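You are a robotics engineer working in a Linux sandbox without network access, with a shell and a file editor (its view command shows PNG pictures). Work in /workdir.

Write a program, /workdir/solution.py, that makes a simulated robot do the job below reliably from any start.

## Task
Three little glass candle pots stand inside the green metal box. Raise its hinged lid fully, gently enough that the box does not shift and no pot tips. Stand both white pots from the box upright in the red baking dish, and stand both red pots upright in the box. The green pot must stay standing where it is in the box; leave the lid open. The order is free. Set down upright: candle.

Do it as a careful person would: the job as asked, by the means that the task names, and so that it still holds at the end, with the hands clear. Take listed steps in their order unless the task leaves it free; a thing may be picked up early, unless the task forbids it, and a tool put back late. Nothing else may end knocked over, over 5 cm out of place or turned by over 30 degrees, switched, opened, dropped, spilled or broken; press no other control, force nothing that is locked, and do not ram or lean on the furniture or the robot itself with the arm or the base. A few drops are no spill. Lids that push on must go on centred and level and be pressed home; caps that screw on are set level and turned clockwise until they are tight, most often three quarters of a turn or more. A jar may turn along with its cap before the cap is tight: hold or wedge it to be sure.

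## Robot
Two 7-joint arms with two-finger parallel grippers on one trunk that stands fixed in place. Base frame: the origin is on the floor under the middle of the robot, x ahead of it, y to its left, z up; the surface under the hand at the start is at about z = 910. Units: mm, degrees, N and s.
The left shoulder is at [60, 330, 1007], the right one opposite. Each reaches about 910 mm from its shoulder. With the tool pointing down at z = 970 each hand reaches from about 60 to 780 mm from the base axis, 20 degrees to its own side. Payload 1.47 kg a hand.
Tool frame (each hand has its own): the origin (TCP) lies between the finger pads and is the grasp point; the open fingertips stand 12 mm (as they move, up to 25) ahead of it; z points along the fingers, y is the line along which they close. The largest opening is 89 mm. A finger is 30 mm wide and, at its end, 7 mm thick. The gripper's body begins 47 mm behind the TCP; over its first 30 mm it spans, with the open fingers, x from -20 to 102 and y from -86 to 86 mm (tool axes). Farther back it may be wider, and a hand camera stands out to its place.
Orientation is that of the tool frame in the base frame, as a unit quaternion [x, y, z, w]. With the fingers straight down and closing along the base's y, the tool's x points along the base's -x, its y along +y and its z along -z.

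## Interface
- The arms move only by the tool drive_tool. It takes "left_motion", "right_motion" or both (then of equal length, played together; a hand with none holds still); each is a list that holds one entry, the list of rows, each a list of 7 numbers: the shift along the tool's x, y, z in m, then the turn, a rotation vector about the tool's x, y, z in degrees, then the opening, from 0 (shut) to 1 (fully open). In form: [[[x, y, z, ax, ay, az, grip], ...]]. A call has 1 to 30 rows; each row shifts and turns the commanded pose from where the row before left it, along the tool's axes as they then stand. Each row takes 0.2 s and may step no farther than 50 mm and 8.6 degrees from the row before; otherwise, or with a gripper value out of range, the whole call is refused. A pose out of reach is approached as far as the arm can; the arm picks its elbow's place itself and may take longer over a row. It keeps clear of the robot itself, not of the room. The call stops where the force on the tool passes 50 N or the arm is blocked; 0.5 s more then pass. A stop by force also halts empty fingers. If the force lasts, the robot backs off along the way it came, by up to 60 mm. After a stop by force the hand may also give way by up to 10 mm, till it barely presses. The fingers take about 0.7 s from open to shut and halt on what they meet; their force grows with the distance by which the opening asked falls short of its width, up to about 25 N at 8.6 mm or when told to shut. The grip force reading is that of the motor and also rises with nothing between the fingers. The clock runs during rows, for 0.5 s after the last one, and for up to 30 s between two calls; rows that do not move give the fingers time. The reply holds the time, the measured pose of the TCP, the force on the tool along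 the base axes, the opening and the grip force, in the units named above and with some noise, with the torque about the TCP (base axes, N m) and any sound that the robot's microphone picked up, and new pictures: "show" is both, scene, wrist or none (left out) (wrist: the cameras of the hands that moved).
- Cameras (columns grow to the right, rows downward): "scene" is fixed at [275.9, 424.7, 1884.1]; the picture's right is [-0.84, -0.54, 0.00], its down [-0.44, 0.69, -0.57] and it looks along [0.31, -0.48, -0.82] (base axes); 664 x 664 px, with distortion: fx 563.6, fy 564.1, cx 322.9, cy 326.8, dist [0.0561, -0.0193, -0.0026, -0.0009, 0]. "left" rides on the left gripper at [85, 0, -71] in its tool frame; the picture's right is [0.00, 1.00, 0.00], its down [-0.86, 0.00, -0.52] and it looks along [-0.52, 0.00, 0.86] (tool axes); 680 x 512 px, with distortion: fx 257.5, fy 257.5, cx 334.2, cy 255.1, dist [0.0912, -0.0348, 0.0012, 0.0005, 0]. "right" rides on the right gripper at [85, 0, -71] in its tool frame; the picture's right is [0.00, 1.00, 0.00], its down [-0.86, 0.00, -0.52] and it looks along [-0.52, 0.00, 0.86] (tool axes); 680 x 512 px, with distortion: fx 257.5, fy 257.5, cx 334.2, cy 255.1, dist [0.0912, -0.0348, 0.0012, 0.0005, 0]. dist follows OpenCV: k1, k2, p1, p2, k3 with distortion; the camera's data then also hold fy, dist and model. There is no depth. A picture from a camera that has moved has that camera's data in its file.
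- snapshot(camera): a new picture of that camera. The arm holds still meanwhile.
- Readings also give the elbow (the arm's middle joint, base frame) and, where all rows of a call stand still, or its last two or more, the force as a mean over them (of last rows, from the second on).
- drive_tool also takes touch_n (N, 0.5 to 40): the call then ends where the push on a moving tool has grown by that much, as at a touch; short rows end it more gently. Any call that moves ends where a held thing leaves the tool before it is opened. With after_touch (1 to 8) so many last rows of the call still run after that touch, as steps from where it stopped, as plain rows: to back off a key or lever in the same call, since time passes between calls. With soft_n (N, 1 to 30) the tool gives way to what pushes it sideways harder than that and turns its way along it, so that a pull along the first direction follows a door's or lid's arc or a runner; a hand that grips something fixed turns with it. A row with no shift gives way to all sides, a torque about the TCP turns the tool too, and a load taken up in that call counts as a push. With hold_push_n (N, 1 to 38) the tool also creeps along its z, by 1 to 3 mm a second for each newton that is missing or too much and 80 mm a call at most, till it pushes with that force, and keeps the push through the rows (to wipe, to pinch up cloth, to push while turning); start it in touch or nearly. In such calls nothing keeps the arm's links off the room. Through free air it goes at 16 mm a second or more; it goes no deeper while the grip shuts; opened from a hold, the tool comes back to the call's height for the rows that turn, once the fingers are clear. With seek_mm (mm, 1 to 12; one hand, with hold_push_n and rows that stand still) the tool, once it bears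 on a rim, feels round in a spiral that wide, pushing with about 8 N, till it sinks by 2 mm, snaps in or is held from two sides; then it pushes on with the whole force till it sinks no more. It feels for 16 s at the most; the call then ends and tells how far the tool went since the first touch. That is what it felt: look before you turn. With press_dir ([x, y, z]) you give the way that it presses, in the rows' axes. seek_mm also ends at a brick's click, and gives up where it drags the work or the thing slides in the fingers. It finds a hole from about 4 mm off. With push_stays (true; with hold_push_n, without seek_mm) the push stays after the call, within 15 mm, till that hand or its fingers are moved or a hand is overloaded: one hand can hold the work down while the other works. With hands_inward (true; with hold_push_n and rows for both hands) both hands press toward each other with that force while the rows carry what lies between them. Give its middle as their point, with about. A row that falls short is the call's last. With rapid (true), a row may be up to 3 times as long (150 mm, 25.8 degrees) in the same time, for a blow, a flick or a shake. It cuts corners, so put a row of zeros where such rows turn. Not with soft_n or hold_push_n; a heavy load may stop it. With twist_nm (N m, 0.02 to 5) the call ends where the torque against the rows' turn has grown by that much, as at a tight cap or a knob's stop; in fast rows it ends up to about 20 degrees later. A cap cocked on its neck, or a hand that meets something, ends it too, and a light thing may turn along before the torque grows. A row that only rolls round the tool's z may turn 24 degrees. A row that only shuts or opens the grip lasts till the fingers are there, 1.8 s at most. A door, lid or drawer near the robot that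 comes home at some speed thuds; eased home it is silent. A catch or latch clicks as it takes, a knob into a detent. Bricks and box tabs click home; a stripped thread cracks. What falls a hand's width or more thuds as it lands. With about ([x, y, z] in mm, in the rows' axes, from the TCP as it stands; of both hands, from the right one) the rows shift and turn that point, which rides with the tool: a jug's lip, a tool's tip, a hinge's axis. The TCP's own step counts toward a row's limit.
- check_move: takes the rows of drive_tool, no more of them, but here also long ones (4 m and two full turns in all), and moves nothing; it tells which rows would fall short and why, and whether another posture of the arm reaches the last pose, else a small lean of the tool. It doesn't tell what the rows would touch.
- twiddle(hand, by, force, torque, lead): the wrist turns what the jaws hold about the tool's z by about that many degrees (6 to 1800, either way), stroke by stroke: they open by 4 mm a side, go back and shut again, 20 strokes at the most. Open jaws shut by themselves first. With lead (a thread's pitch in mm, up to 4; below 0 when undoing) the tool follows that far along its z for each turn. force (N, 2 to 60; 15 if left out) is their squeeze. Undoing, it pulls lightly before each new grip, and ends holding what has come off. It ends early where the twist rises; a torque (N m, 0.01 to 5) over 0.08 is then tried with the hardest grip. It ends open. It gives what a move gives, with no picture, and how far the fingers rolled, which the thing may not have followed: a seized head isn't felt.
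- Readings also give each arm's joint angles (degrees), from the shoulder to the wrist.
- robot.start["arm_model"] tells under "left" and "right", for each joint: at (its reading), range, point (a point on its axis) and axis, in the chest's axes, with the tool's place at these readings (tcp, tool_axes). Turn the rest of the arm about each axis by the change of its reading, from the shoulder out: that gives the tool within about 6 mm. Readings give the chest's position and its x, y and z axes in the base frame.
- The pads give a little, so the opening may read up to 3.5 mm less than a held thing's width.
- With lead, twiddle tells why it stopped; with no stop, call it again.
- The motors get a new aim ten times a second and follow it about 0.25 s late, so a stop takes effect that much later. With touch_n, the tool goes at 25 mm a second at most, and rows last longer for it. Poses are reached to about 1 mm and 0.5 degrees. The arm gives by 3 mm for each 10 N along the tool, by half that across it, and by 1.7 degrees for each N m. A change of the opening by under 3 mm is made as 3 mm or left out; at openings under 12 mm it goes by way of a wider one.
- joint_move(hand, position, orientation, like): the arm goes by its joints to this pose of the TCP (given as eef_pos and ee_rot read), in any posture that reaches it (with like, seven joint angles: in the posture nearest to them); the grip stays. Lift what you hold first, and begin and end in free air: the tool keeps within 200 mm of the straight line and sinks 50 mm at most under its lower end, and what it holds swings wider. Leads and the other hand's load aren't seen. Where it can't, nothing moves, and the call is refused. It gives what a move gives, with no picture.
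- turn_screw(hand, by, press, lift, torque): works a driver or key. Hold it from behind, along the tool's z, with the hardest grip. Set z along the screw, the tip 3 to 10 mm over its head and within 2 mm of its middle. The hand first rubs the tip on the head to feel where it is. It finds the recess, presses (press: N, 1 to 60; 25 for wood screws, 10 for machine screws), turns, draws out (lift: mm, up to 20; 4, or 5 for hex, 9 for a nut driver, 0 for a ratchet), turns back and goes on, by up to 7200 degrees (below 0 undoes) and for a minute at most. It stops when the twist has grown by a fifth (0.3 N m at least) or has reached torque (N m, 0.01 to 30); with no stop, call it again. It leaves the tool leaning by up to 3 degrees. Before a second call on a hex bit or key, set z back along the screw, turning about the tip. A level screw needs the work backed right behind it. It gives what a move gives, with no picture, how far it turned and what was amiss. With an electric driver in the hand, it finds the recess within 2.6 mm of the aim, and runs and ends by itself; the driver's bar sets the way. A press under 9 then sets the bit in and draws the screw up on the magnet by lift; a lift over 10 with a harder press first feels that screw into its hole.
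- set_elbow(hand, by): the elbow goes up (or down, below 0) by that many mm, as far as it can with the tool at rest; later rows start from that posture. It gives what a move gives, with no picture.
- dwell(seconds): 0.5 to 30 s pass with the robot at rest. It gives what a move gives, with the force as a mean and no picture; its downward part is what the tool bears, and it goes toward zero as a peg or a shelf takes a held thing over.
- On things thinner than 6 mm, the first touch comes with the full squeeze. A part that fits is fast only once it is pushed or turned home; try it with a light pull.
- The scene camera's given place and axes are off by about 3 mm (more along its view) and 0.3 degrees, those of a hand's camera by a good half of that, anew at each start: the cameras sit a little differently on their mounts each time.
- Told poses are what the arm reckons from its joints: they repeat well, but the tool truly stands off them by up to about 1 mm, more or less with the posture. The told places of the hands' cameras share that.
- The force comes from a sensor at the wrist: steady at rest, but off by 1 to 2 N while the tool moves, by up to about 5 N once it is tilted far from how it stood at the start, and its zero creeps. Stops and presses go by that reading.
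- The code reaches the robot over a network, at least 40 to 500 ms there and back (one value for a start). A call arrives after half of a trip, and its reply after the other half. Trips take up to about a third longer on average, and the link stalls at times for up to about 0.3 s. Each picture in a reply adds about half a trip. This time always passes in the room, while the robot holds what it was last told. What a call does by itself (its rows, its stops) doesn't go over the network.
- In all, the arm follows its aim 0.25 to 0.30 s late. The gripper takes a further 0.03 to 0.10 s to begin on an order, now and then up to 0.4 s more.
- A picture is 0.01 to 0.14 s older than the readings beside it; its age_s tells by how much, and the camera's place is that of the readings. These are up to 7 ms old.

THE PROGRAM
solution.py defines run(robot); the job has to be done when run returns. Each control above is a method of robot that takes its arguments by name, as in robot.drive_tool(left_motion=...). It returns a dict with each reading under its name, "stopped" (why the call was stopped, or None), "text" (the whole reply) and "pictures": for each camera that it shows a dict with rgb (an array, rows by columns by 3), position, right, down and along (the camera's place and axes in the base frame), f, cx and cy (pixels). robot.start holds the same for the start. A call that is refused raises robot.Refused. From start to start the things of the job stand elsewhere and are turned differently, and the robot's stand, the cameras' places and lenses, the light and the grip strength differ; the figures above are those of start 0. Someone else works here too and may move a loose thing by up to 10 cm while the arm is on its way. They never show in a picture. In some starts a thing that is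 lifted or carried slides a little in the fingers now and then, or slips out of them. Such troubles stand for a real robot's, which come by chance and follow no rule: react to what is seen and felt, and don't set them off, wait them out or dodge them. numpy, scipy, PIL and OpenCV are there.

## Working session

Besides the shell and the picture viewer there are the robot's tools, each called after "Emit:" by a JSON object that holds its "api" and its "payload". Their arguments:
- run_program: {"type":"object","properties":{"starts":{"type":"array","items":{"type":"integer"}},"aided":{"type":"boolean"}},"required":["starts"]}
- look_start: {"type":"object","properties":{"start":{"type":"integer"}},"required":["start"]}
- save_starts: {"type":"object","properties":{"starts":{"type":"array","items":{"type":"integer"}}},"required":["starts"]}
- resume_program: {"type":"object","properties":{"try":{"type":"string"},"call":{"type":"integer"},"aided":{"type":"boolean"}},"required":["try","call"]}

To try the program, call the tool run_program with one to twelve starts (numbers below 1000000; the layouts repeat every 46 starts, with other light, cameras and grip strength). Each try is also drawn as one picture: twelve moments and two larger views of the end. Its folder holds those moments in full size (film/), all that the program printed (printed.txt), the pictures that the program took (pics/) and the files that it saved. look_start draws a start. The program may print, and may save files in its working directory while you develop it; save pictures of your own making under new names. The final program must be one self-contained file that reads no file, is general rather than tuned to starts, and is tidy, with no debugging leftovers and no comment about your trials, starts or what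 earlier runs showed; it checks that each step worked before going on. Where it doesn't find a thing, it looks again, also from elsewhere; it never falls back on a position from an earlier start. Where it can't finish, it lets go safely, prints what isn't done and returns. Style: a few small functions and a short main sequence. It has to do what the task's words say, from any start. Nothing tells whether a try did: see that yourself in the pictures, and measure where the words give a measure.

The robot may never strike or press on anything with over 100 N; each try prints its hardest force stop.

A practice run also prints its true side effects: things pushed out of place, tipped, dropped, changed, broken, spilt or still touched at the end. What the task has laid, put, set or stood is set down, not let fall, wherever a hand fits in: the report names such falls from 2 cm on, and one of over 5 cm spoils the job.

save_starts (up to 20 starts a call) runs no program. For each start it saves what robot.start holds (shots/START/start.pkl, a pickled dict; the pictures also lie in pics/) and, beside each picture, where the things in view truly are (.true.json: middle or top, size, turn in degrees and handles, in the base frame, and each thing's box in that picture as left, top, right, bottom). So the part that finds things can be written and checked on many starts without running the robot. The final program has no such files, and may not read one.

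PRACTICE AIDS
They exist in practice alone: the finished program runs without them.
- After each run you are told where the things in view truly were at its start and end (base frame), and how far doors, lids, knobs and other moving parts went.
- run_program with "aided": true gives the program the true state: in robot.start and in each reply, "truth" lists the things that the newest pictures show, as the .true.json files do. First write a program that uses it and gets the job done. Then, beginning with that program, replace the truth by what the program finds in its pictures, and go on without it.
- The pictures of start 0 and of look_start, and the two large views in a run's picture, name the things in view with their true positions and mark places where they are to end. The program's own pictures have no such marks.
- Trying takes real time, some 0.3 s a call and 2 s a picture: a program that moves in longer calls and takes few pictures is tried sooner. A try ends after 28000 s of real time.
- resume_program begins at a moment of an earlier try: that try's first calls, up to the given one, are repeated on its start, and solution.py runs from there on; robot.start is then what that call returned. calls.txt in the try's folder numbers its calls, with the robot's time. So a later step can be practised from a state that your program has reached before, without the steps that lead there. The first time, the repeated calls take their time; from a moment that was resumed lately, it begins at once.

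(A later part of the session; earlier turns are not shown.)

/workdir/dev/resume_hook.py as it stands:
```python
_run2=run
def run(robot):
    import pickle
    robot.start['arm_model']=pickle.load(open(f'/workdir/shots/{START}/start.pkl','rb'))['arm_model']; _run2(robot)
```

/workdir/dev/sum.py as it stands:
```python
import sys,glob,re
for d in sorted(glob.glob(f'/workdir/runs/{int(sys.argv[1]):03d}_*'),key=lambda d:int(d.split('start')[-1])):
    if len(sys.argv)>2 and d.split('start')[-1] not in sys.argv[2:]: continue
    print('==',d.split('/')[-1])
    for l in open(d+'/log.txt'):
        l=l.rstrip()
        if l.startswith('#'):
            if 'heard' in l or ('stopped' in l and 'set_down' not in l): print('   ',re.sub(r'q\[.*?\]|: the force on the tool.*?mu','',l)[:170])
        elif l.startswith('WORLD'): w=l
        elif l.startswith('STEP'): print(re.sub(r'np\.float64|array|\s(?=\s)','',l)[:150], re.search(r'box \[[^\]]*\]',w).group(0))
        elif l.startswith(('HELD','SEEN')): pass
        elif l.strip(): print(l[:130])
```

```bash
cd /workdir && cat mk.sh && python dev/sum.py 48 934 | tail -80
```

```text
#!/bin/bash
cd /workdir
case $1 in
 log) cat src/*.py dev/log_hook.py > solution.py;;
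 scene) cat src/*.py dev/log_hook.py dev/scene_hook.py dev/$2.py > solution.py;;
 resume) (cat src/*.py dev/log_hook.py; echo START=$2; cat dev/resume_hook.py) > solution.py;;
 final) cat src/*.py > solution.py;;
esac
python -m py_compile solution.py && wc -l solution.py
== 048_start934
STEP raise_lid right (36,) (-58, -55, 52) (-6, 25, 34, 100) 26s box [746.6  50.7  -0.2]
STEP carry right white[750. -24. 914.] (30, 5, 0.0) [64. 30.] dish 11s box [749.4  49.9   0.2]
STEP carry right white[722. 113. 914.] (40, 5, 0.0) [14. 40.] dish 10s box [748.8  49.5  -0.1]
    #95 280s carry/close_on r [718.3 110.4 981.5] F[0.1, -0.6, 1.2] g60.1/0  stopped in row 8 (right hand)c
the right hand's move ended early: stopped in row 8 (right hand): the force on the tool changed by as much as was asked; the comma
STEP carry left white[722. 113. 914.] (40, 5, 0.0) [-48. 40.] dish 8s box [748.9  49.7   0. ]
STEP carry left red[812. 390. 910.] (22, 5, 0.0) [ 5. 22.] box 6s box [749.4  49.3   0.3]
STEP carry right red[604. 125. 910.] (30, 5, 0.0) [40. 30.] box 7s box [749.4  49.7   0.3]
Done.
END
```

```bash
cd /workdir && wc -l src/* && cat src/1_head.py src/2_*.py
```

```text
  188 src/1_head.py
  163 src/2_arm.py
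  323 src/3_plan.py
  217 src/4_vision.py
   80 src/5_look.py
  306 src/6_steps.py
 1277 total
"""Open the green cash box, move its two white pots to the red dish and the two red pots into it.

Every round surveys the counter afresh and takes the next step that is still due, so a step
that failed or a thing that was moved is met by the round after it.

Units are mm, degrees and N. A pose is [x, y, z, heading, tilt, roll, gap]: the fingers lean by
tilt from straight down toward heading, and with roll 0 the hand's camera is on the upper side.
"""
from contextlib import suppress
from dataclasses import dataclass, field, replace
from functools import cache, partial
from itertools import product

import cv2
import numpy as np
from scipy.optimize import minimize
from scipy.spatial.transform import Rotation

X, Y, Z, HEADING, TILT, ROLL, GAP = range(7)
SIDE = {"left": 1, "right": -1}
UP = np.array([0.0, 0.0, 1.0])
COUNTER, COUNTER_DEPTH = 910.0, 578.0
WIDE = 88.8                         # the hand's largest opening
ROUNDS = 24

# Where the left hand waits and looks, and where it looks from when something is missing: x, y, z, heading, tilt.
POST = (440, 380, 1220, -18, 47)
LOOKOUTS = ((370, 190, 1210, 0, 22), (490, 120, 1210, 0, 24), (600, 190, 1210, 0, 28))

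POT_HEIGHT, POT_TOP, POT_FOOT, POT_WAX = 55.0, 25.0, 19.5, 22.5     # height and radii
LYING = np.array([0.995, 0.0, 0.1])                                 # the axis of a pot on its side
CREAM = 6.0                         # weight of the edges between wax and grey, which may be alike in brightness
CHANCE = (0.5, 0.7)                 # how well a standing or a lying pot's outline may match where there is none
GRIP_SHUT = 36.0
SAG = 40.0                          # how far a pot may slide down in the fingers and still be held
NEAR, LIFT = 46.0, 90.0             # heights over the grip: fingertips clear of the pot, pot clear of the rims

# The box's frame lies under its middle, x toward the hinge. A point of the lid is
# (distance from the hinge toward the lip, height over the lid's lower edge).
BOX_HALF, BOX_FLOOR, BOX_RIM = (84.0, 124.0), 914.0, 963.0
HINGE_X, HINGE_Z, LID_PROPPED, LID_OPEN = 86.0, 964.0, 20.0, 105.0
LID_TOP, LIP = 28.0, (175.5, 2.0, 37.0)
BOX_WALL = (82.6, 122.4, 955.0)      # x and y of its outer walls at the height where it is held
DISH_HALF, DISH_FLOOR, DISH_RIM = (125.0, 85.0), 915.0, 968.0
SHOVE, DRAW = 18.0, 28.0            # how far the dish, or a pot, is drawn aside to make room for a finger
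FLOOR = {"box": BOX_FLOOR, "dish": DISH_FLOOR, "counter": COUNTER}

# Targets: a place and its spots as (x, y, cost), those on the counter in the box's frame.
# A third entry is the heading with which a pot is to lie there.
GOAL = {"red": ("box", [(x, y, abs(x) / 25 + (abs(y) < 70)) for x in (0, -30, 30) for y in (-74, -20, 20, 74)]),
        "white": ("dish", [(x, y, (abs(abs(x) - 45) + abs(y)) / 15) for x in (-72, -45, 0, 45, 72) for y in (-22, 0, 22)])}
ASIDE = ([("box", [(x, y, 0)]) for x, y in ((0, -74), (-30, -70), (0, 74), (-30, 70))]
         + [("counter", [(x, y, 0)]) for x, y in ((10, 250), (-60, 250), (70, 215), (-20, 215), (-130, 250), (-130, 180),
                                                  (-160, 100), (-160, 30), (-160, -40), (-230, 180), (-230, 100))])
LAID = {"red": [("counter", [(x, y, 0)], heading) for x, y in ((-30, 240), (-130, 240), (40, 230)) for heading in (0, -60, 180)],
        "white": [("box", [(-10, y, 0)], heading) for y in (-70, 70) for heading in (90, -90)]
        + [("dish", [(x, 0, 0)], heading) for x in (0, -40, 40) for heading in (0, 180)]}


class Setback(Exception):
    """A step did not go as planned; the next survey shows what is left of it."""


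@dataclass(eq=False)
class Pot:
    colour: str
    foot: np.ndarray
    axis: np.ndarray = field(default_factory=UP.copy)
    set_down: bool = False          # stood where it is by a hand, rather than fallen there

    @property
    def upright(self):
        return self.axis[Z] > 0.9

    @property
    def middle(self):
        return self.foot + self.axis * POT_HEIGHT / 2

    @property
    def turn(self):
        return Rotation.align_vectors(self.axis, UP)[0].as_matrix()


@dataclass(frozen=True)
class Grip:
    tilt: float                     # of the fingers from the pot's axis
    depth: float = 19.0             # of the TCP under the pot's rim
    opening: float = 64.0
    ahead: float = 0.0              # of the TCP from the pot's axis, along the hand's heading
    over: float = 0.0               # of the TCP over the axis of a lying pot
    twist: float = 0.0              # of the hand's heading from that of a lying pot


# The grips in their order of choice: for a standing pot, for one in a tight spot, to right a lying one, and to move
# a lying one as it lies, by its sides or its ends.
STANDING_GRIPS = [Grip(tilt) for tilt in (22, 30, 14, 38, 6, 46, 54)] + [Grip(tilt, 5, 60) for tilt in (22, 30, 14, 40, 66)]
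RIM_GRIPS = [Grip(tilt, depth, 57, (33 - tilt) / 2) for depth in (-9, -16, -20, -22.5) for tilt in (30, 22, 40)]
RIGHTING_GRIPS = [Grip(tilt, 22 - abs(tilt) / 8, 62, over=10) for tilt in (54, -38, 62, -30, 46, -46, 70, -54)]
LAYING_GRIPS = [Grip(84 + lean, 27, opening, ahead, over, twist) for ahead in (0, -10, 10) for lean in (10, 25, 0, 40, 54)
                for twist, opening, over in ((0, 58, 16), (180, 58, 16), (90, 64, 25), (-90, 64, 25))]


@dataclass
class World:
    box: np.ndarray                 # x, y, yaw
    lid: float
    dish: np.ndarray                # x, y, yaw
    pots: list
    wall: float                     # the back wall's x
    unseen: list                    # the colours of the pots that were not found
    misses: int = 0                 # steps that failed in a row; each makes another grip the first choice
    leeway: float = 0.0             # how much of the usual clearance may be given up

    def without(self, *pots):
        return replace(self, pots=[pot for pot in self.pots if pot not in pots])

    def place_of(self, points):
        inside = [np.all(np.abs(to_frame(frame, points)[..., :2]) < half, -1)
                  for frame, half in ((self.box, BOX_HALF), (self.dish, DISH_HALF))]
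        return np.select(inside, ["box", "dish"], "counter")[()]

    def floor(self, points):
        places = self.place_of(points)
        return np.select([places == place for place in FLOOR], list(FLOOR.values()))


# ---------------------------------------------------------------- geometry

def turn_about(axis, degrees):
    cross = np.cross(np.eye(3), axis)
    angle = np.radians(degrees)[..., None, None]
    return np.eye(3) + np.sin(angle) * cross + (1 - np.cos(angle)) * cross @ cross


def tool_axes(pose):
    return (turn_about(UP, pose[..., HEADING]) @ turn_about([0, 1, 0], 180 - pose[..., TILT])
            @ turn_about(UP, 180 + pose[..., ROLL]))


def heading_of(vector):
    return np.degrees(np.arctan2(vector[Y], vector[X]))


def to_frame(frame, points):
    return (points - np.array([frame[0], frame[1], 0])) @ turn_about(UP, frame[2])


def from_frame(frame, points):
    return np.asarray(points, float) @ turn_about(UP, frame[2]).T + [frame[0], frame[1], 0]


def lid_point(angle, out, up, side=0.0):
    """A point of the lid in the box's frame, with the lid raised by angle."""
    cos, sin = np.cos(np.radians(angle)), np.sin(np.radians(angle))
    return np.stack(np.broadcast_arrays(HINGE_X - out * cos + up * sin, side,
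                                        HINGE_Z + out * sin + up * cos), -1)


def circle(radius, count):
    angle = np.arange(count) * 2 * np.pi / count
    return radius * np.stack([np.cos(angle), np.sin(angle), 0 * angle], -1)


def moved(pose, shift=(0, 0, 0), gap=None):
    pose = np.array(pose, float)
    pose[..., :3] += shift
    if gap is not None:
        pose[..., GAP] = gap
    return pose


def in_steps(keys, step):
    """The poses from the first key on through the others, at most step mm (or step / 5 degrees) apart."""
    keys = np.stack(np.broadcast_arrays(*keys), -2)
    poses = []
    for i in range(keys.shape[-2] - 1):
        start, change = keys[..., i, :], keys[..., i + 1, :] - keys[..., i, :]
        length = max(np.linalg.norm(change[..., :3], axis=-1).max(), np.abs(change[..., GAP]).max(),
                     5 * np.abs(change[..., HEADING:GAP]).sum(-1).max())
        count = max(1, int(np.ceil(length / step)))
        poses += [start + change * (k + 1) / count for k in range(count)]
    return np.stack(poses, -2)


def finger_reach(gap):
    """How far the fingertips stand ahead of the TCP: they swing on 55 mm links."""
    return np.sqrt(55.0 ** 2 - (gap / 2 - 8.9) ** 2) - 30.0


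# ---------------------------------------------------------------- the arms

class Arm:
    """One arm: its kinematics, the pose that it was last sent to and its latest readings."""

    def __init__(self, robot, name, readings):
        self.robot, self.name, self.side, self.readings = robot, name, SIDE[name], readings
        model = robot.start["arm_model"][name]
        chest, axes = np.array(readings["chest position"]), np.array(readings["chest axes"])
        self.zero, self.range = np.array(model["at"]), np.array(model["range"])
        self.points, self.tcp = chest + model["point"] @ axes, chest + model["tcp"] @ axes
        self.axes, self.tool = model["axis"] @ axes, (model["tool_axes"] @ axes).T
        self.shoulder = self.points[1]
        self.pose, self.aim, self.other, self.free = self.mirrored(POST), None, None, None
        self.colour = self.grip = self.load = self.source = None      # of the pot that the fingers last closed on

    def mirrored(self, station, gap=WIDE):
        return np.array([*np.multiply(station, (1, self.side, 1, self.side, 1)), 0, gap], float)

    def read(self, name):
        return np.array(self.readings[f"{self.name}_{name}"], float)

    @property
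    def joints(self):
        return self.read("joint angles")

    @property
    def holds_pot(self):
        return self.pose[GAP] < 40 < self.read("finger_gap") < 58

    @property
    def post(self):
        return self.mirrored(POST, GRIP_SHUT if self.holds_pot else WIDE)

    def measured(self):
        return self.read("eef_pos"), Rotation.from_quat(self.read("ee_rot")).as_matrix()

    def bearing(self, point):
        return heading_of(point[:3] - self.shoulder)

    def forward(self, joints):
        """The TCP, the tool's axes and each joint's point and axis, for arrays of joint angles."""
        turn, shift, points, axes = np.eye(3), np.zeros(3), [], []
        for i in range(7):
            point = turn @ self.points[i] + shift
            turn = turn @ turn_about(self.axes[i], joints[..., i] - self.zero[i])
            shift = point - turn @ self.points[i]
            points.append(point + 0 * shift)
            axes.append(turn @ self.axes[i])
        return turn @ self.tcp + shift, turn @ self.tool, np.stack(points, -2), np.stack(axes, -2)

    def follow(self, joints, poses):
        """The joint angles along paths, moving them as little as can be, and by how much each pose is missed."""
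        joints = np.broadcast_to(joints, poses.shape[:-2] + (7,))
        wanted, trace = tool_axes(poses), []
        for i in range(poses.shape[-2]):
            for _ in range(3):
                tcp, tool, points, axes = self.forward(joints)
                error = np.concatenate([(poses[..., i, :3] - tcp) / 300,
                                        np.cross(tool, wanted[..., i, :, :], axis=-2).sum(-1) / 2], -1)
                rates = np.concatenate([np.cross(axes, tcp[..., None, :] - points) / 300, axes], -1)
                square = np.swapaxes(rates, -1, -2) @ rates + 3e-4 * np.eye(6)
                change = (rates @ np.linalg.solve(square, error[..., None]))[..., 0]
                joints = joints + np.degrees(np.clip(change, -0.3, 0.3))
            trace.append(joints)
        trace = np.stack(trace, -2)
        return trace, np.linalg.norm(self.forward(trace)[0] - poses[..., :3], axis=-1)

    def links(self, joints):
        """Middles of balls of 55 mm radius that cover the arm from the elbow to the hand."""
        tcp, tool, points, axes = self.forward(joints)
        elbow, wrist, flange = points[..., 3, :], points[..., 5, :], points[..., 6, :]
        forearm = axes[..., 4, :] * self.side
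        balls = [wrist + forearm * back for back in (0, 70, 140, 210, 280, 340)]
        balls += [flange - tool[..., 2] * back for back in (-10, 40, 90)]
        return np.stack(balls + [elbow], -2)

    def post_joints(self):
        upright = np.array([15.0, -30.0, 0.0, 110.0, 0.0, 60.0, 0.0])
        return self.follow(upright, np.tile(self.post, (12, 1)))[0][-1]

    def call(self, control, **arguments):
        try:
            self.readings.update(control(**arguments))
        except self.robot.Refused as refusal:
            self.aim = self.measured()
            raise Setback(f"a move was refused: {refusal}") from refusal

    def take_post(self):
        """Go by the joints, through free air, to where the hand waits and looks."""
        quaternion = Rotation.from_matrix(tool_axes(self.post)).as_quat()
        self.call(self.robot.joint_move, hand=self.name, position=self.post[:3].tolist(),
                  orientation=quaternion.tolist(), like=self.post_joints().tolist())
        self.pose, self.aim = moved(self.post, gap=self.pose[GAP]), self.measured()
        if np.linalg.norm(self.aim[0] - self.post[:3]) > 10:
            raise Setback(f"the {self.name} hand did not get to its post")
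        self.drive(self.post, rest=2)

    def rows(self, poses):
        """The rows of drive_tool that take the hand through the poses."""
        rows = []
        for pose in poses:
            (place, axes), self.aim = self.aim, (pose[:3], tool_axes(pose))
            turn = Rotation.from_matrix(axes.T @ self.aim[1]).as_rotvec(degrees=True)
            rows.append(np.r_[(pose[:3] - place) @ axes / 1000, turn, min(1, pose[GAP] / WIDE)].tolist())
        return {f"{self.name}_motion": [rows]}

    def nearest(self, poses):
        place, axes = self.measured()
        return np.argmin(np.linalg.norm(poses[:, :3] - place, axis=1)
                         + 200 * np.linalg.norm(tool_axes(poses) - axes, axis=(1, 2)))

    def settle(self, poses, stopped):
        """Note where a call along the poses has left the hand. Tells why it ended early, or None."""
        place, axes = self.measured()
        give = 6 + 0.8 * np.linalg.norm(self.read("ft_force"))
        if not stopped and np.linalg.norm(place - self.aim[0]) < give:
            self.pose = poses[-1]
            return None
        passed = np.vstack([self.pose, poses])
        self.pose, self.aim = np.r_[place, passed[self.nearest(passed), 3:]], (place, axes)
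        return stopped or "fell short"

    def drive(self, *keys, step=40.0, rest=0, **options):
        """Move through the key poses and stand still for rest rows. Tells why it stopped early, or None."""
        poses = in_steps([self.pose, *keys] + [keys[-1]] * rest, step)
        for part in np.array_split(poses, -(-len(poses) // 30)):
            self.call(self.robot.drive_tool, **self.rows(part), **options)
            stopped = self.settle(part, self.readings["stopped"])
            if stopped:
                return stopped
        return None

    def move(self, *keys, **options):
        stopped = self.drive(*keys, **options)
        if stopped:
            raise Setback(f"the {self.name} hand's move ended early: {stopped}")

    def home_in(self, *keys, **options):
        """Move through free air, then make good what the readings show to be missing."""
        self.move(*keys, rest=2, **options)
        self.aim = self.measured()
        self.move(self.pose, rest=2)

    def reach_in(self, keys):
        """Go in along a way that should be free, and note the force reading of the unloaded hand."""
        self.move(*keys[1:], step=5, touch_n=4, rest=2)
        self.free = self.read("ft_force")

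    def back_out(self, keys, step=10.0):
        """Go back along a way in, from wherever on it the hand stands."""
        poses = in_steps([keys[0], *keys], step)
        return self.drive(*poses[max(self.nearest(poses) - 1, 0)::-1], rest=2)


def move_both(arms, ends, rows=1):
    """Move both hands at once by a short way, then stand still to feel the forces."""
    paths = [np.vstack([np.linspace(arm.pose, end, rows + 1)[1:], end, end]) for arm, end in zip(arms, ends)]
    arms[0].call(arms[0].robot.drive_tool, **arms[0].rows(paths[0]), **arms[1].rows(paths[1]))
    stopped = arms[0].readings["stopped"]
    if any([arm.settle(path, stopped) for arm, path in zip(arms, paths)]):
        raise Setback(f"a move of both hands ended early: {stopped}")
```

```bash
cd /workdir && cat src/3_*.py
```

```text
# ---------------------------------------------------------------- clearance and routes

def hand_points(gap):
    """Points on the hand in the tool's frame for arrays of openings, and the room that each needs."""
    half, tip = gap / 2, finger_reach(gap)
    knee = 86 - 0.36 * (WIDE - gap)
    finger = [(half + out, tip - back) for out, back in
              ((0, 0), (3.5, 0), (7, 0), (0, 13), (13, 12), (0, 26), (13, 24), (0, 38), (14, 34), (21, 44))]
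    finger += [((half + 21 + knee) / 2, (tip - 94) / 2), (knee, -52), (knee - 5, -75)]
    points = [(x, s * y, z) for y, z in finger for x in np.linspace(-15, 15, 5) for s in (-1, 1)]
    room = [2.0] * len(points)
    body = list(product((-25, 25), (-50, -25, 0, 25, 50), (-47,)))
    body += product((-32, 32), (-52, -26, 0, 26, 52), (-68, -100, -130))
    body += product((-58,), (-28, 0, 28), (-80, -100, -120))
    body += [(x, y, z) for x, z in ((97, -66), (110, -88), (76, -77), (55, -100), (-45, -80)) for y in (-14, 14)]
    points += body
    room += [8.0] * len(body)
    return np.stack([np.stack(np.broadcast_arrays(*point, gap)[:3], -1) for point in points], -2), np.array(room)


def off_block(offset, half, corner=0.0):
    """Signed distance from a block, or from a rectangle, with rounded corners."""
    over = np.abs(offset) - half + corner
    return np.linalg.norm(np.maximum(over, 0), axis=-1) + np.minimum(over.max(-1), 0) - corner


def off_tray(local, half, corner, rim, taper, wall):
    """Distance from the wall of an open tray; a point that touches it counts as being deep inside."""
    height = local[..., 2] - rim
    across = off_block(local[..., :2], half, corner) + wall / 2 - taper * np.minimum(height, 0)
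    distance = np.hypot(np.maximum(np.abs(across) - wall / 2, 0), np.maximum(height, 0))
    return np.where(distance > 0.3, distance, -5.0)


def off_lid(local, angle):
    offset = local - lid_point(angle, 0, 0)
    along, normal = lid_point(angle, 1, 0) - lid_point(angle, 0, 0), lid_point(angle, 0, 1) - lid_point(angle, 0, 0)
    inside = np.stack([offset @ along - 88, offset[..., 1], offset @ normal - 14], -1)
    return np.minimum(off_block(inside, (89, 124, 14)), off_block(inside - (0, 0, 22), (7, 57, 10)))


def off_pot(points, pot):
    offset = points - pot.foot
    height = offset @ pot.axis
    radius = np.linalg.norm(offset - height[..., None] * pot.axis, axis=-1)
    return off_block(np.stack([radius, height - 30], -1), (POT_TOP, 30))


def off_things(world, points):
    """Distance from the things on the counter and from the back wall, with its sill and blinds."""
    local = to_frame(world.dish, points)
    ear = np.abs(local - (0, 0, DISH_RIM - 3)) - (DISH_HALF[0] + 12, 0, 0)
    distances = [off_tray(local, DISH_HALF, 30, DISH_RIM, 0.2, 12), off_block(ear, (13, 35, 3))]
    for proud, height in ((0, COUNTER), (20, 1128), (52, 1165)):
        distances.append(np.hypot(np.maximum(world.wall - proud - points[..., X], 0),
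                                  np.maximum(height - points[..., Z], 0)))
    if world.lid is not None:
        local = to_frame(world.box, points)
        distances += [off_tray(local, BOX_HALF, 8, BOX_RIM, 0.12, 3), off_lid(local, world.lid)]
    return np.min(distances + [off_pot(points, pot) for pot in world.pots], 0)


def rate(arm, world, joints, poses, load=None):
    """Costs of paths (inf if they touch something or overtax the arm) and the joint angles at their ends.

    load holds points on a carried pot, from the TCP in the tool's axes."""
    trace, miss = arm.follow(joints, poses)
    axes = np.swapaxes(tool_axes(poses), -1, -2)
    local, needs = hand_points(poses[..., GAP])
    hand, links = local @ axes + poses[..., None, :3], arm.links(trace)
    floor = world.floor(poses[..., None, :3]) + 2
    room = np.minimum((np.minimum(off_things(world, hand), hand[..., 2] - floor) - needs).min(-1),
                      np.minimum(off_things(world, links), links[..., 2] - COUNTER).min(-1) - 70)
    if load is not None:
        carried = load @ axes + poses[..., None, :3]
        carried[..., Z] = np.maximum(carried[..., Z], floor)
        room = np.minimum(room, off_things(world, carried).min(-1) - 3)
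    rival = np.vstack([arm.other.links(arm.other.joints), arm.other.read("eef_pos")])
    own = np.concatenate([links, poses[..., None, :3]], -2)
    room = np.minimum(room, np.linalg.norm(own[..., None, :] - rival, axis=-1).min((-1, -2)) - 155).min(-1)

    slack = np.minimum(trace - arm.range[:, 0], arm.range[:, 1] - trace).min((-1, -2))
    bend, wrist = trace[..., 3].min(-1), np.abs(trace[..., 5]).min(-1)
    swing = np.abs(np.diff(trace, axis=-2, prepend=trace[..., :1, :])).max((-1, -2))
    fine = (room > -world.leeway) & (miss.max(-1) < 1) & (slack > 12) & (bend > 33) & (swing < 22)
    cost = (np.maximum(14 - room, 0) ** 2 / 20 + np.maximum(55 - bend, 0) / 8 + np.maximum(25 - wrist, 0) / 10
            + np.maximum(40 - slack, 0) / 10)
    return np.where(fine, cost, np.inf), trace[..., -1, :]


def route(arm, world, joints, start, end, load=None):
    """Key poses of the best free way from start to end and the joint angles there, or None."""
    ways = []
    for nearer, level in product((np.inf, min(start[X], end[X]), world.box[0] - 50, world.box[0] - 170),
                                 (0, 1090, 1160)):
        bends = np.array([start, end])
        bends[:, X], bends[:, Z] = np.minimum(bends[:, X], nearer), np.maximum(bends[:, Z], level)
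        ways.append([start, *bends, end])
    ways = np.array(ways)
    cost, ends = rate(arm, world, joints, in_steps(np.swapaxes(ways, 0, 1), 25), load)
    cost = cost + np.linalg.norm(np.diff(ways[..., :3], axis=1), axis=-1).sum(1) / 100
    best = cost.argmin()
    return (list(ways[best, 1:]), ends[best]) if np.isfinite(cost[best]) else None


def travel(arm, world, end, load=None):
    way = route(arm, world, arm.joints, arm.pose, end, load)
    if way is None:
        raise Setback(f"no free way for the {arm.name} hand")
    arm.move(*way[0], step=40 if load is None else 22)


def rate_from_post(arm, world, keys, step, load=None):
    """Costs of paths that the arm would begin in the posture it gets on coming from its post."""
    joints = arm.follow(arm.post_joints(), in_steps([arm.post, keys[0]], 70))[0][..., -1, :]
    return rate(arm, world, joints, in_steps([keys[0], *keys], step), load)[0]


# ---------------------------------------------------------------- planning a pot's move

def grip_poses(arm, pot, grip):
    """The poses in which an arm may have a pot in a grip."""
    place, sense = pot.foot + (POT_HEIGHT - grip.depth) * pot.axis, np.sign(grip.tilt)
    bearing = arm.bearing(place)
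    if pot.upright:
        turns, tilt, ahead = np.arange(-90, 91, 10), grip.tilt, grip.ahead - sense * grip.over
    else:
        heading = heading_of(sense * pot.axis) + grip.twist
        turns, tilt = [(heading - bearing + 180) % 360 - 180], grip.tilt - sense * np.degrees(np.arccos(pot.axis[Z]))
        place, ahead = place + grip.over * UP, grip.ahead
    return np.array([[*(place + ahead * turn_about(UP, bearing + turn)[:, X]), bearing + turn, tilt, 0, grip.opening]
                     for turn in turns])


def descents(arm, pot, grip, slanted):
    """Ways to come down on a pot, each as three poses: hovering, just clear of the pot, at the grip."""
    poses = grip_poses(arm, pot, grip)
    back = -turn_about(UP, poses[:, HEADING])[..., X]
    steep = [((-short, 0, LIFT), NEAR * UP) for short in (0, 45)]
    flat = [(far * back + LIFT * UP, 52 * back + 20 * UP) for far in (70, 120)]
    return np.vstack([np.stack([moved(poses, hover), moved(poses, near), poses], 1)
                      for hover, near in (flat if slanted else steep)])


def pots_at(world, numbers, lying):
    """The feet and the axes of resting pots, each given by its middle's x and y and, if it lies, its top's heading."""
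    middles = numbers * (1, 1, 0)
    middles[:, Z] = world.floor(middles) + ((POT_FOOT + POT_TOP) / 2 if lying else POT_HEIGHT / 2)
    axes = turn_about(UP, numbers[:, 2]) @ (LYING if lying else UP)
    return middles - axes * POT_HEIGHT / 2, axes


def pot_points(pot):
    return pot.foot + np.vstack([circle(radius, 12) + height * UP for radius, height in
                                 ((POT_FOOT, 0), (22.5, 28), (POT_TOP, POT_HEIGHT))]) @ pot.turn.T


def load_of(pot, pose):
    """Points on a pot that is gripped in a pose, in the tool's frame, also as low as it would hang after sliding."""
    points = pot_points(pot)
    return (np.vstack([points, points[:12] - SAG * pot.axis]) - pose[:3]) @ tool_axes(pose)


def rank_descents(arm, world, spots, grip, load=None, slanted=False):
    """(cost, descent) for any of the spots, which are given as (cost, pot), best first."""
    ways = np.vstack([descents(arm, pot, grip, slanted) for _, pot in spots])
    cost = np.repeat([cost for cost, _ in spots], len(ways) // len(spots))
    cost = cost + [abs(low[HEADING] - arm.bearing(low)) / 45 + (low[X] - over[X]) / 60 for over, _, low in ways]
    closing = moved(ways[:, 2], gap=RIM_GRIPS[0].opening)
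    cost = cost + rate_from_post(arm, world, [*np.swapaxes(ways, 0, 1), closing], 20, load)
    return [(cost[i], ways[i]) for i in np.argsort(cost) if np.isfinite(cost[i])]


def free_spots(world, target):
    """(cost, pot) for those spots of a target where there is room for a pot."""
    place, spots, *lying = target
    frame, spots = world.dish if place == "dish" else world.box, np.array(spots, float)
    numbers = from_frame(frame, spots * (1, 1, 0)) + (frame[2] + sum(lying)) * UP
    pots = [Pot("", foot, axis) for foot, axis in zip(*pots_at(world, numbers, bool(lying)))]
    return [(cost, pot) for cost, pot in zip(spots[:, 2], pots)
            if world.place_of(pot.middle) == place and pot.middle[X] > world.wall - COUNTER_DEPTH + 55
            and off_things(world, pot_points(pot)).min() > (25 if place == "counter" else 9)]


def carries(arms, world, pot, targets):
    """For each of the targets that a pot can be taken to, the arguments of carry for the best way to do it."""
    @cache
    def takes(arm, grip):
        load = load_of(pot, grip_poses(arm, pot, grip)[0])
        rank = partial(rank_descents, arm, rest, [(0, pot)], grip)
        return rank()[:3] or (rank(load, slanted=True)[:3] if grip.tilt > 45 else []), load

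    rest = world.without(pot)
    for target in targets:
        spots, options = free_spots(rest, target), []
        grips = STANDING_GRIPS if pot.upright else LAYING_GRIPS if target[2:] else RIGHTING_GRIPS
        for (rank, grip), arm in product(enumerate(np.roll(grips, -world.misses)), arms if spots else ()):
            if min([option[0] for option in options], default=np.inf) < 3.5 + rank / 2:
                break
            picks, load = takes(arm, grip)
            puts = rank_descents(arm, rest, spots, grip, load)[:3] if picks else []
            for take, put in sorted(product(picks, puts), key=lambda pair: pair[0][0] + pair[1][0]):
                way = route(arm, world, arm.post_joints(), arm.post, take[1][0])
                if way and route(arm, rest, way[1], take[1][0], put[1][0], load):
                    options.append((take[0] + put[0] + rank / 3, (arm, world, pot, grip, take[1], target)))
                    break
        if options:
            yield min(options, key=lambda option: option[0])[1]


def plan_carry(arms, world, pot):
    return next(carries(arms, world, pot, [GOAL[pot.colour]]), None)


def plan_draw(arms, world, pot):
    """The arguments of draw_out to get a standing pot away from what is close to it, or None."""
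    rest = world.without(pot)
    shift = max(circle(DRAW, 16), key=lambda shift: sum(off_things(rest, pot_points(pot) + part * shift).min()
                                                        for part in (0.3, 0.6, 1)))
    for grip, arm in product(np.roll(RIM_GRIPS, -world.misses), arms if pot.upright else ()):
        for _, descent in rank_descents(arm, rest, [(0, pot)], grip)[:3]:
            if (np.isfinite(rate_from_post(arm, rest, [descent[2], *moved(descent[::-1], shift)], 10))
                    and route(arm, world, arm.post_joints(), arm.post, descent[0])):
                return arm, world, pot, grip, descent, shift
    return None


# ---------------------------------------------------------------- planning the lid's raising

def finger_pose(box, arm, point, heading, pitch, roll, finger, edge=15.0, depth=0.0, gap=WIDE):
    """The pose with a point of the box on an edge of the inner (1) or outer (-1) finger, depth from its tip.

    The point, the heading and the roll are those for the left hand, and are mirrored for the right one."""
    pose = np.array([0, 0, 0, box[2] + arm.side * heading, 90 - pitch, arm.side * roll, gap])
    touch = [edge, finger * arm.side * gap / 2, finger_reach(gap) - depth]
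    pose[:3] = from_frame(box, np.multiply(point, (1, arm.side, 1))) - tool_axes(pose) @ touch
    return pose


def prier_path(box, arm, pitch):
    """Key poses to get round a front corner, to undo the catch and to prop the lid up.

    The outer finger bears on the side wall while the inner one rises under the end of the lip."""
    def straddle(point, finger, rise, lag, depth=0.0):
        roll = -np.arcsin(rise / WIDE / np.cos(np.radians(pitch)))
        heading = np.arctan(np.tan(roll) * np.sin(np.radians(pitch))) - np.arcsin(lag / np.sqrt(WIDE ** 2 - rise ** 2))
        return finger_pose(box, arm, point, np.degrees(heading), pitch, np.degrees(roll), finger, depth=depth)

    wall = np.array([16 - BOX_WALL[X], BOX_WALL[Y], BOX_WALL[Z]])
    come = [straddle(wall + off, -1, 0, 16) for off in ((-25, 7, 100), (-25, 7, 6), (-6, 6, 0))]
    pry = [straddle(wall, -1, rise, lag) for rise, lag in ((0, 16), (13, 16), (21, 12.5))]
    prop = [straddle(lid_point(angle, *LIP), 1, rise, lag, 9 - angle / 7)
            for angle, rise, lag in ((4.5, 14, 6), (6.5, 5, 1), (11, 4, 0), (15.5, 4, 0), (LID_PROPPED, 4, 0))]
    return come, pry, prop


def holder_path(box, arm, along, heading, pitch):
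    """Key poses to bring a fingertip down beside the box's side wall."""
    return [finger_pose(box, arm, (along, BOX_WALL[Y] + off, BOX_WALL[Z] + up), heading, pitch, -90, -1, -15)
            for off, up in ((30, 100), (7, 22), (4.5, 2))]


def lifter_path(box, arm, heading, first_pitch, last_pitch, last_angle):
    """Key poses to get a finger under the propped lid, to swing the lid up and to leave.

    The fingers close loosely round the lid's edge on the way, so the upper one holds it back when it tips over."""
    def at(angle, out, depth, gap, up=0.0):
        pitch = np.interp(angle, (LID_PROPPED, 45, 90), (first_pitch, max(first_pitch, 42), last_pitch))
        return finger_pose(box, arm, lid_point(angle, out, up, 100), heading, pitch, -90, -1, depth=depth, gap=gap)

    come = [at(LID_PROPPED, 168, depth, WIDE, -9) for depth in (-30, 25)]
    swing = [at(*key) for key in (
        (LID_PROPPED, 168, 25, WIDE), (27, 168, 24, WIDE), (34, 168, 23, WIDE), (41, 168, 22, WIDE), (48, 168, 22, 84),
        (54, 167, 22, 74), (60, 166, 23, 60), (66, 166, 27, 44), (72, 166, 29, 34), (78, 165, 28, 34),
        (84, 163, 26, 34), (90, 161, 24, 36), (95, 159, 22, 38), (100, 157, 20, 40)) if key[0] <= last_angle]
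    loose = moved(swing[-1], gap=70)
    return come, swing, [loose, moved(loose, -70 * tool_axes(loose)[:, 2])]


def best_path(arm, worlds, path, settings, cost):
    """(cost, setting) for the best path that the function path makes of the settings, or a next best after misses."""
    settings = list(product(*settings))
    keys = list(np.swapaxes([path(worlds[0].box, arm, *setting) for setting in settings], 0, 1))
    costs = np.mean([rate_from_post(arm, world, keys, 25) for world in worlds], 0) + [cost(*s) for s in settings]
    choice = np.argsort(costs)[worlds[0].misses // 2 % max(1, np.isfinite(costs).sum())]
    return costs[choice], settings[choice]


def plan_lid(arms, world):
    """(cost, arguments of raise_lid) for the best way to raise the lid."""
    def whole(path):
        return lambda *setting: sum(path(*setting), [])

    options, ajar, boxless = [], replace(world, lid=2.0), replace(world, lid=None)
    for prier in arms:
        pry = best_path(prier, [boxless], whole(prier_path), [(25, 30, 36, 42, 48)], lambda pitch: abs(pitch - 28) / 4)
        hold = best_path(prier.other, [ajar, boxless], holder_path, [(-58, -30), (-88, -72, -55, -35), (44, 52, 58, 62)],
                         lambda along, heading, pitch: (along + 58) / 20 + abs(heading + 55) / 40 + abs(pitch - 52) / 8)
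        for angle in (100, 95, 90):
            lift = best_path(prier.other, [boxless], whole(lifter_path), [(-6, -16, -26), (25, 34, 43), (34, 40, 46, 52), [angle]],
                             lambda heading, first, last, angle: -heading / 8 + first / 8 - last / 6 + 105 - angle)
            if np.isfinite(lift[0]):
                break
        options.append((pry[0] + hold[0] + lift[0], (prier, world, pry[1], hold[1], lift[1])))
    return min(options, key=lambda option: option[0])


def plan_shove(arms, world):
    """The arguments of shove_dish, if that would make room to raise the lid."""
    away = turn_about(UP, world.box[2])[:, Y] * np.sign(world.dish[Y] - world.box[Y])
    axes = turn_about(UP, world.dish[2])
    i = np.abs(away @ axes).argmax()
    outward = axes[:, i] * np.sign(away @ axes[:, i])
    if np.isinf(plan_lid(arms, replace(world, dish=world.dish + SHOVE * outward))[0]):
        return None
    inside = from_frame(world.dish, DISH_RIM * UP) + (DISH_HALF[i] - 50) * outward
    for arm in sorted(arms, key=lambda arm: -arm.side * inside[Y]):
        pose = np.r_[inside, arm.bearing(inside), 22, 0, 0]
        keys = [moved(pose, LIFT * UP), pose]
        if np.isfinite(rate_from_post(arm, world, keys, 20)):
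            return arm, world, keys + [moved(pose, (30 + SHOVE) * outward)]
    return None
```

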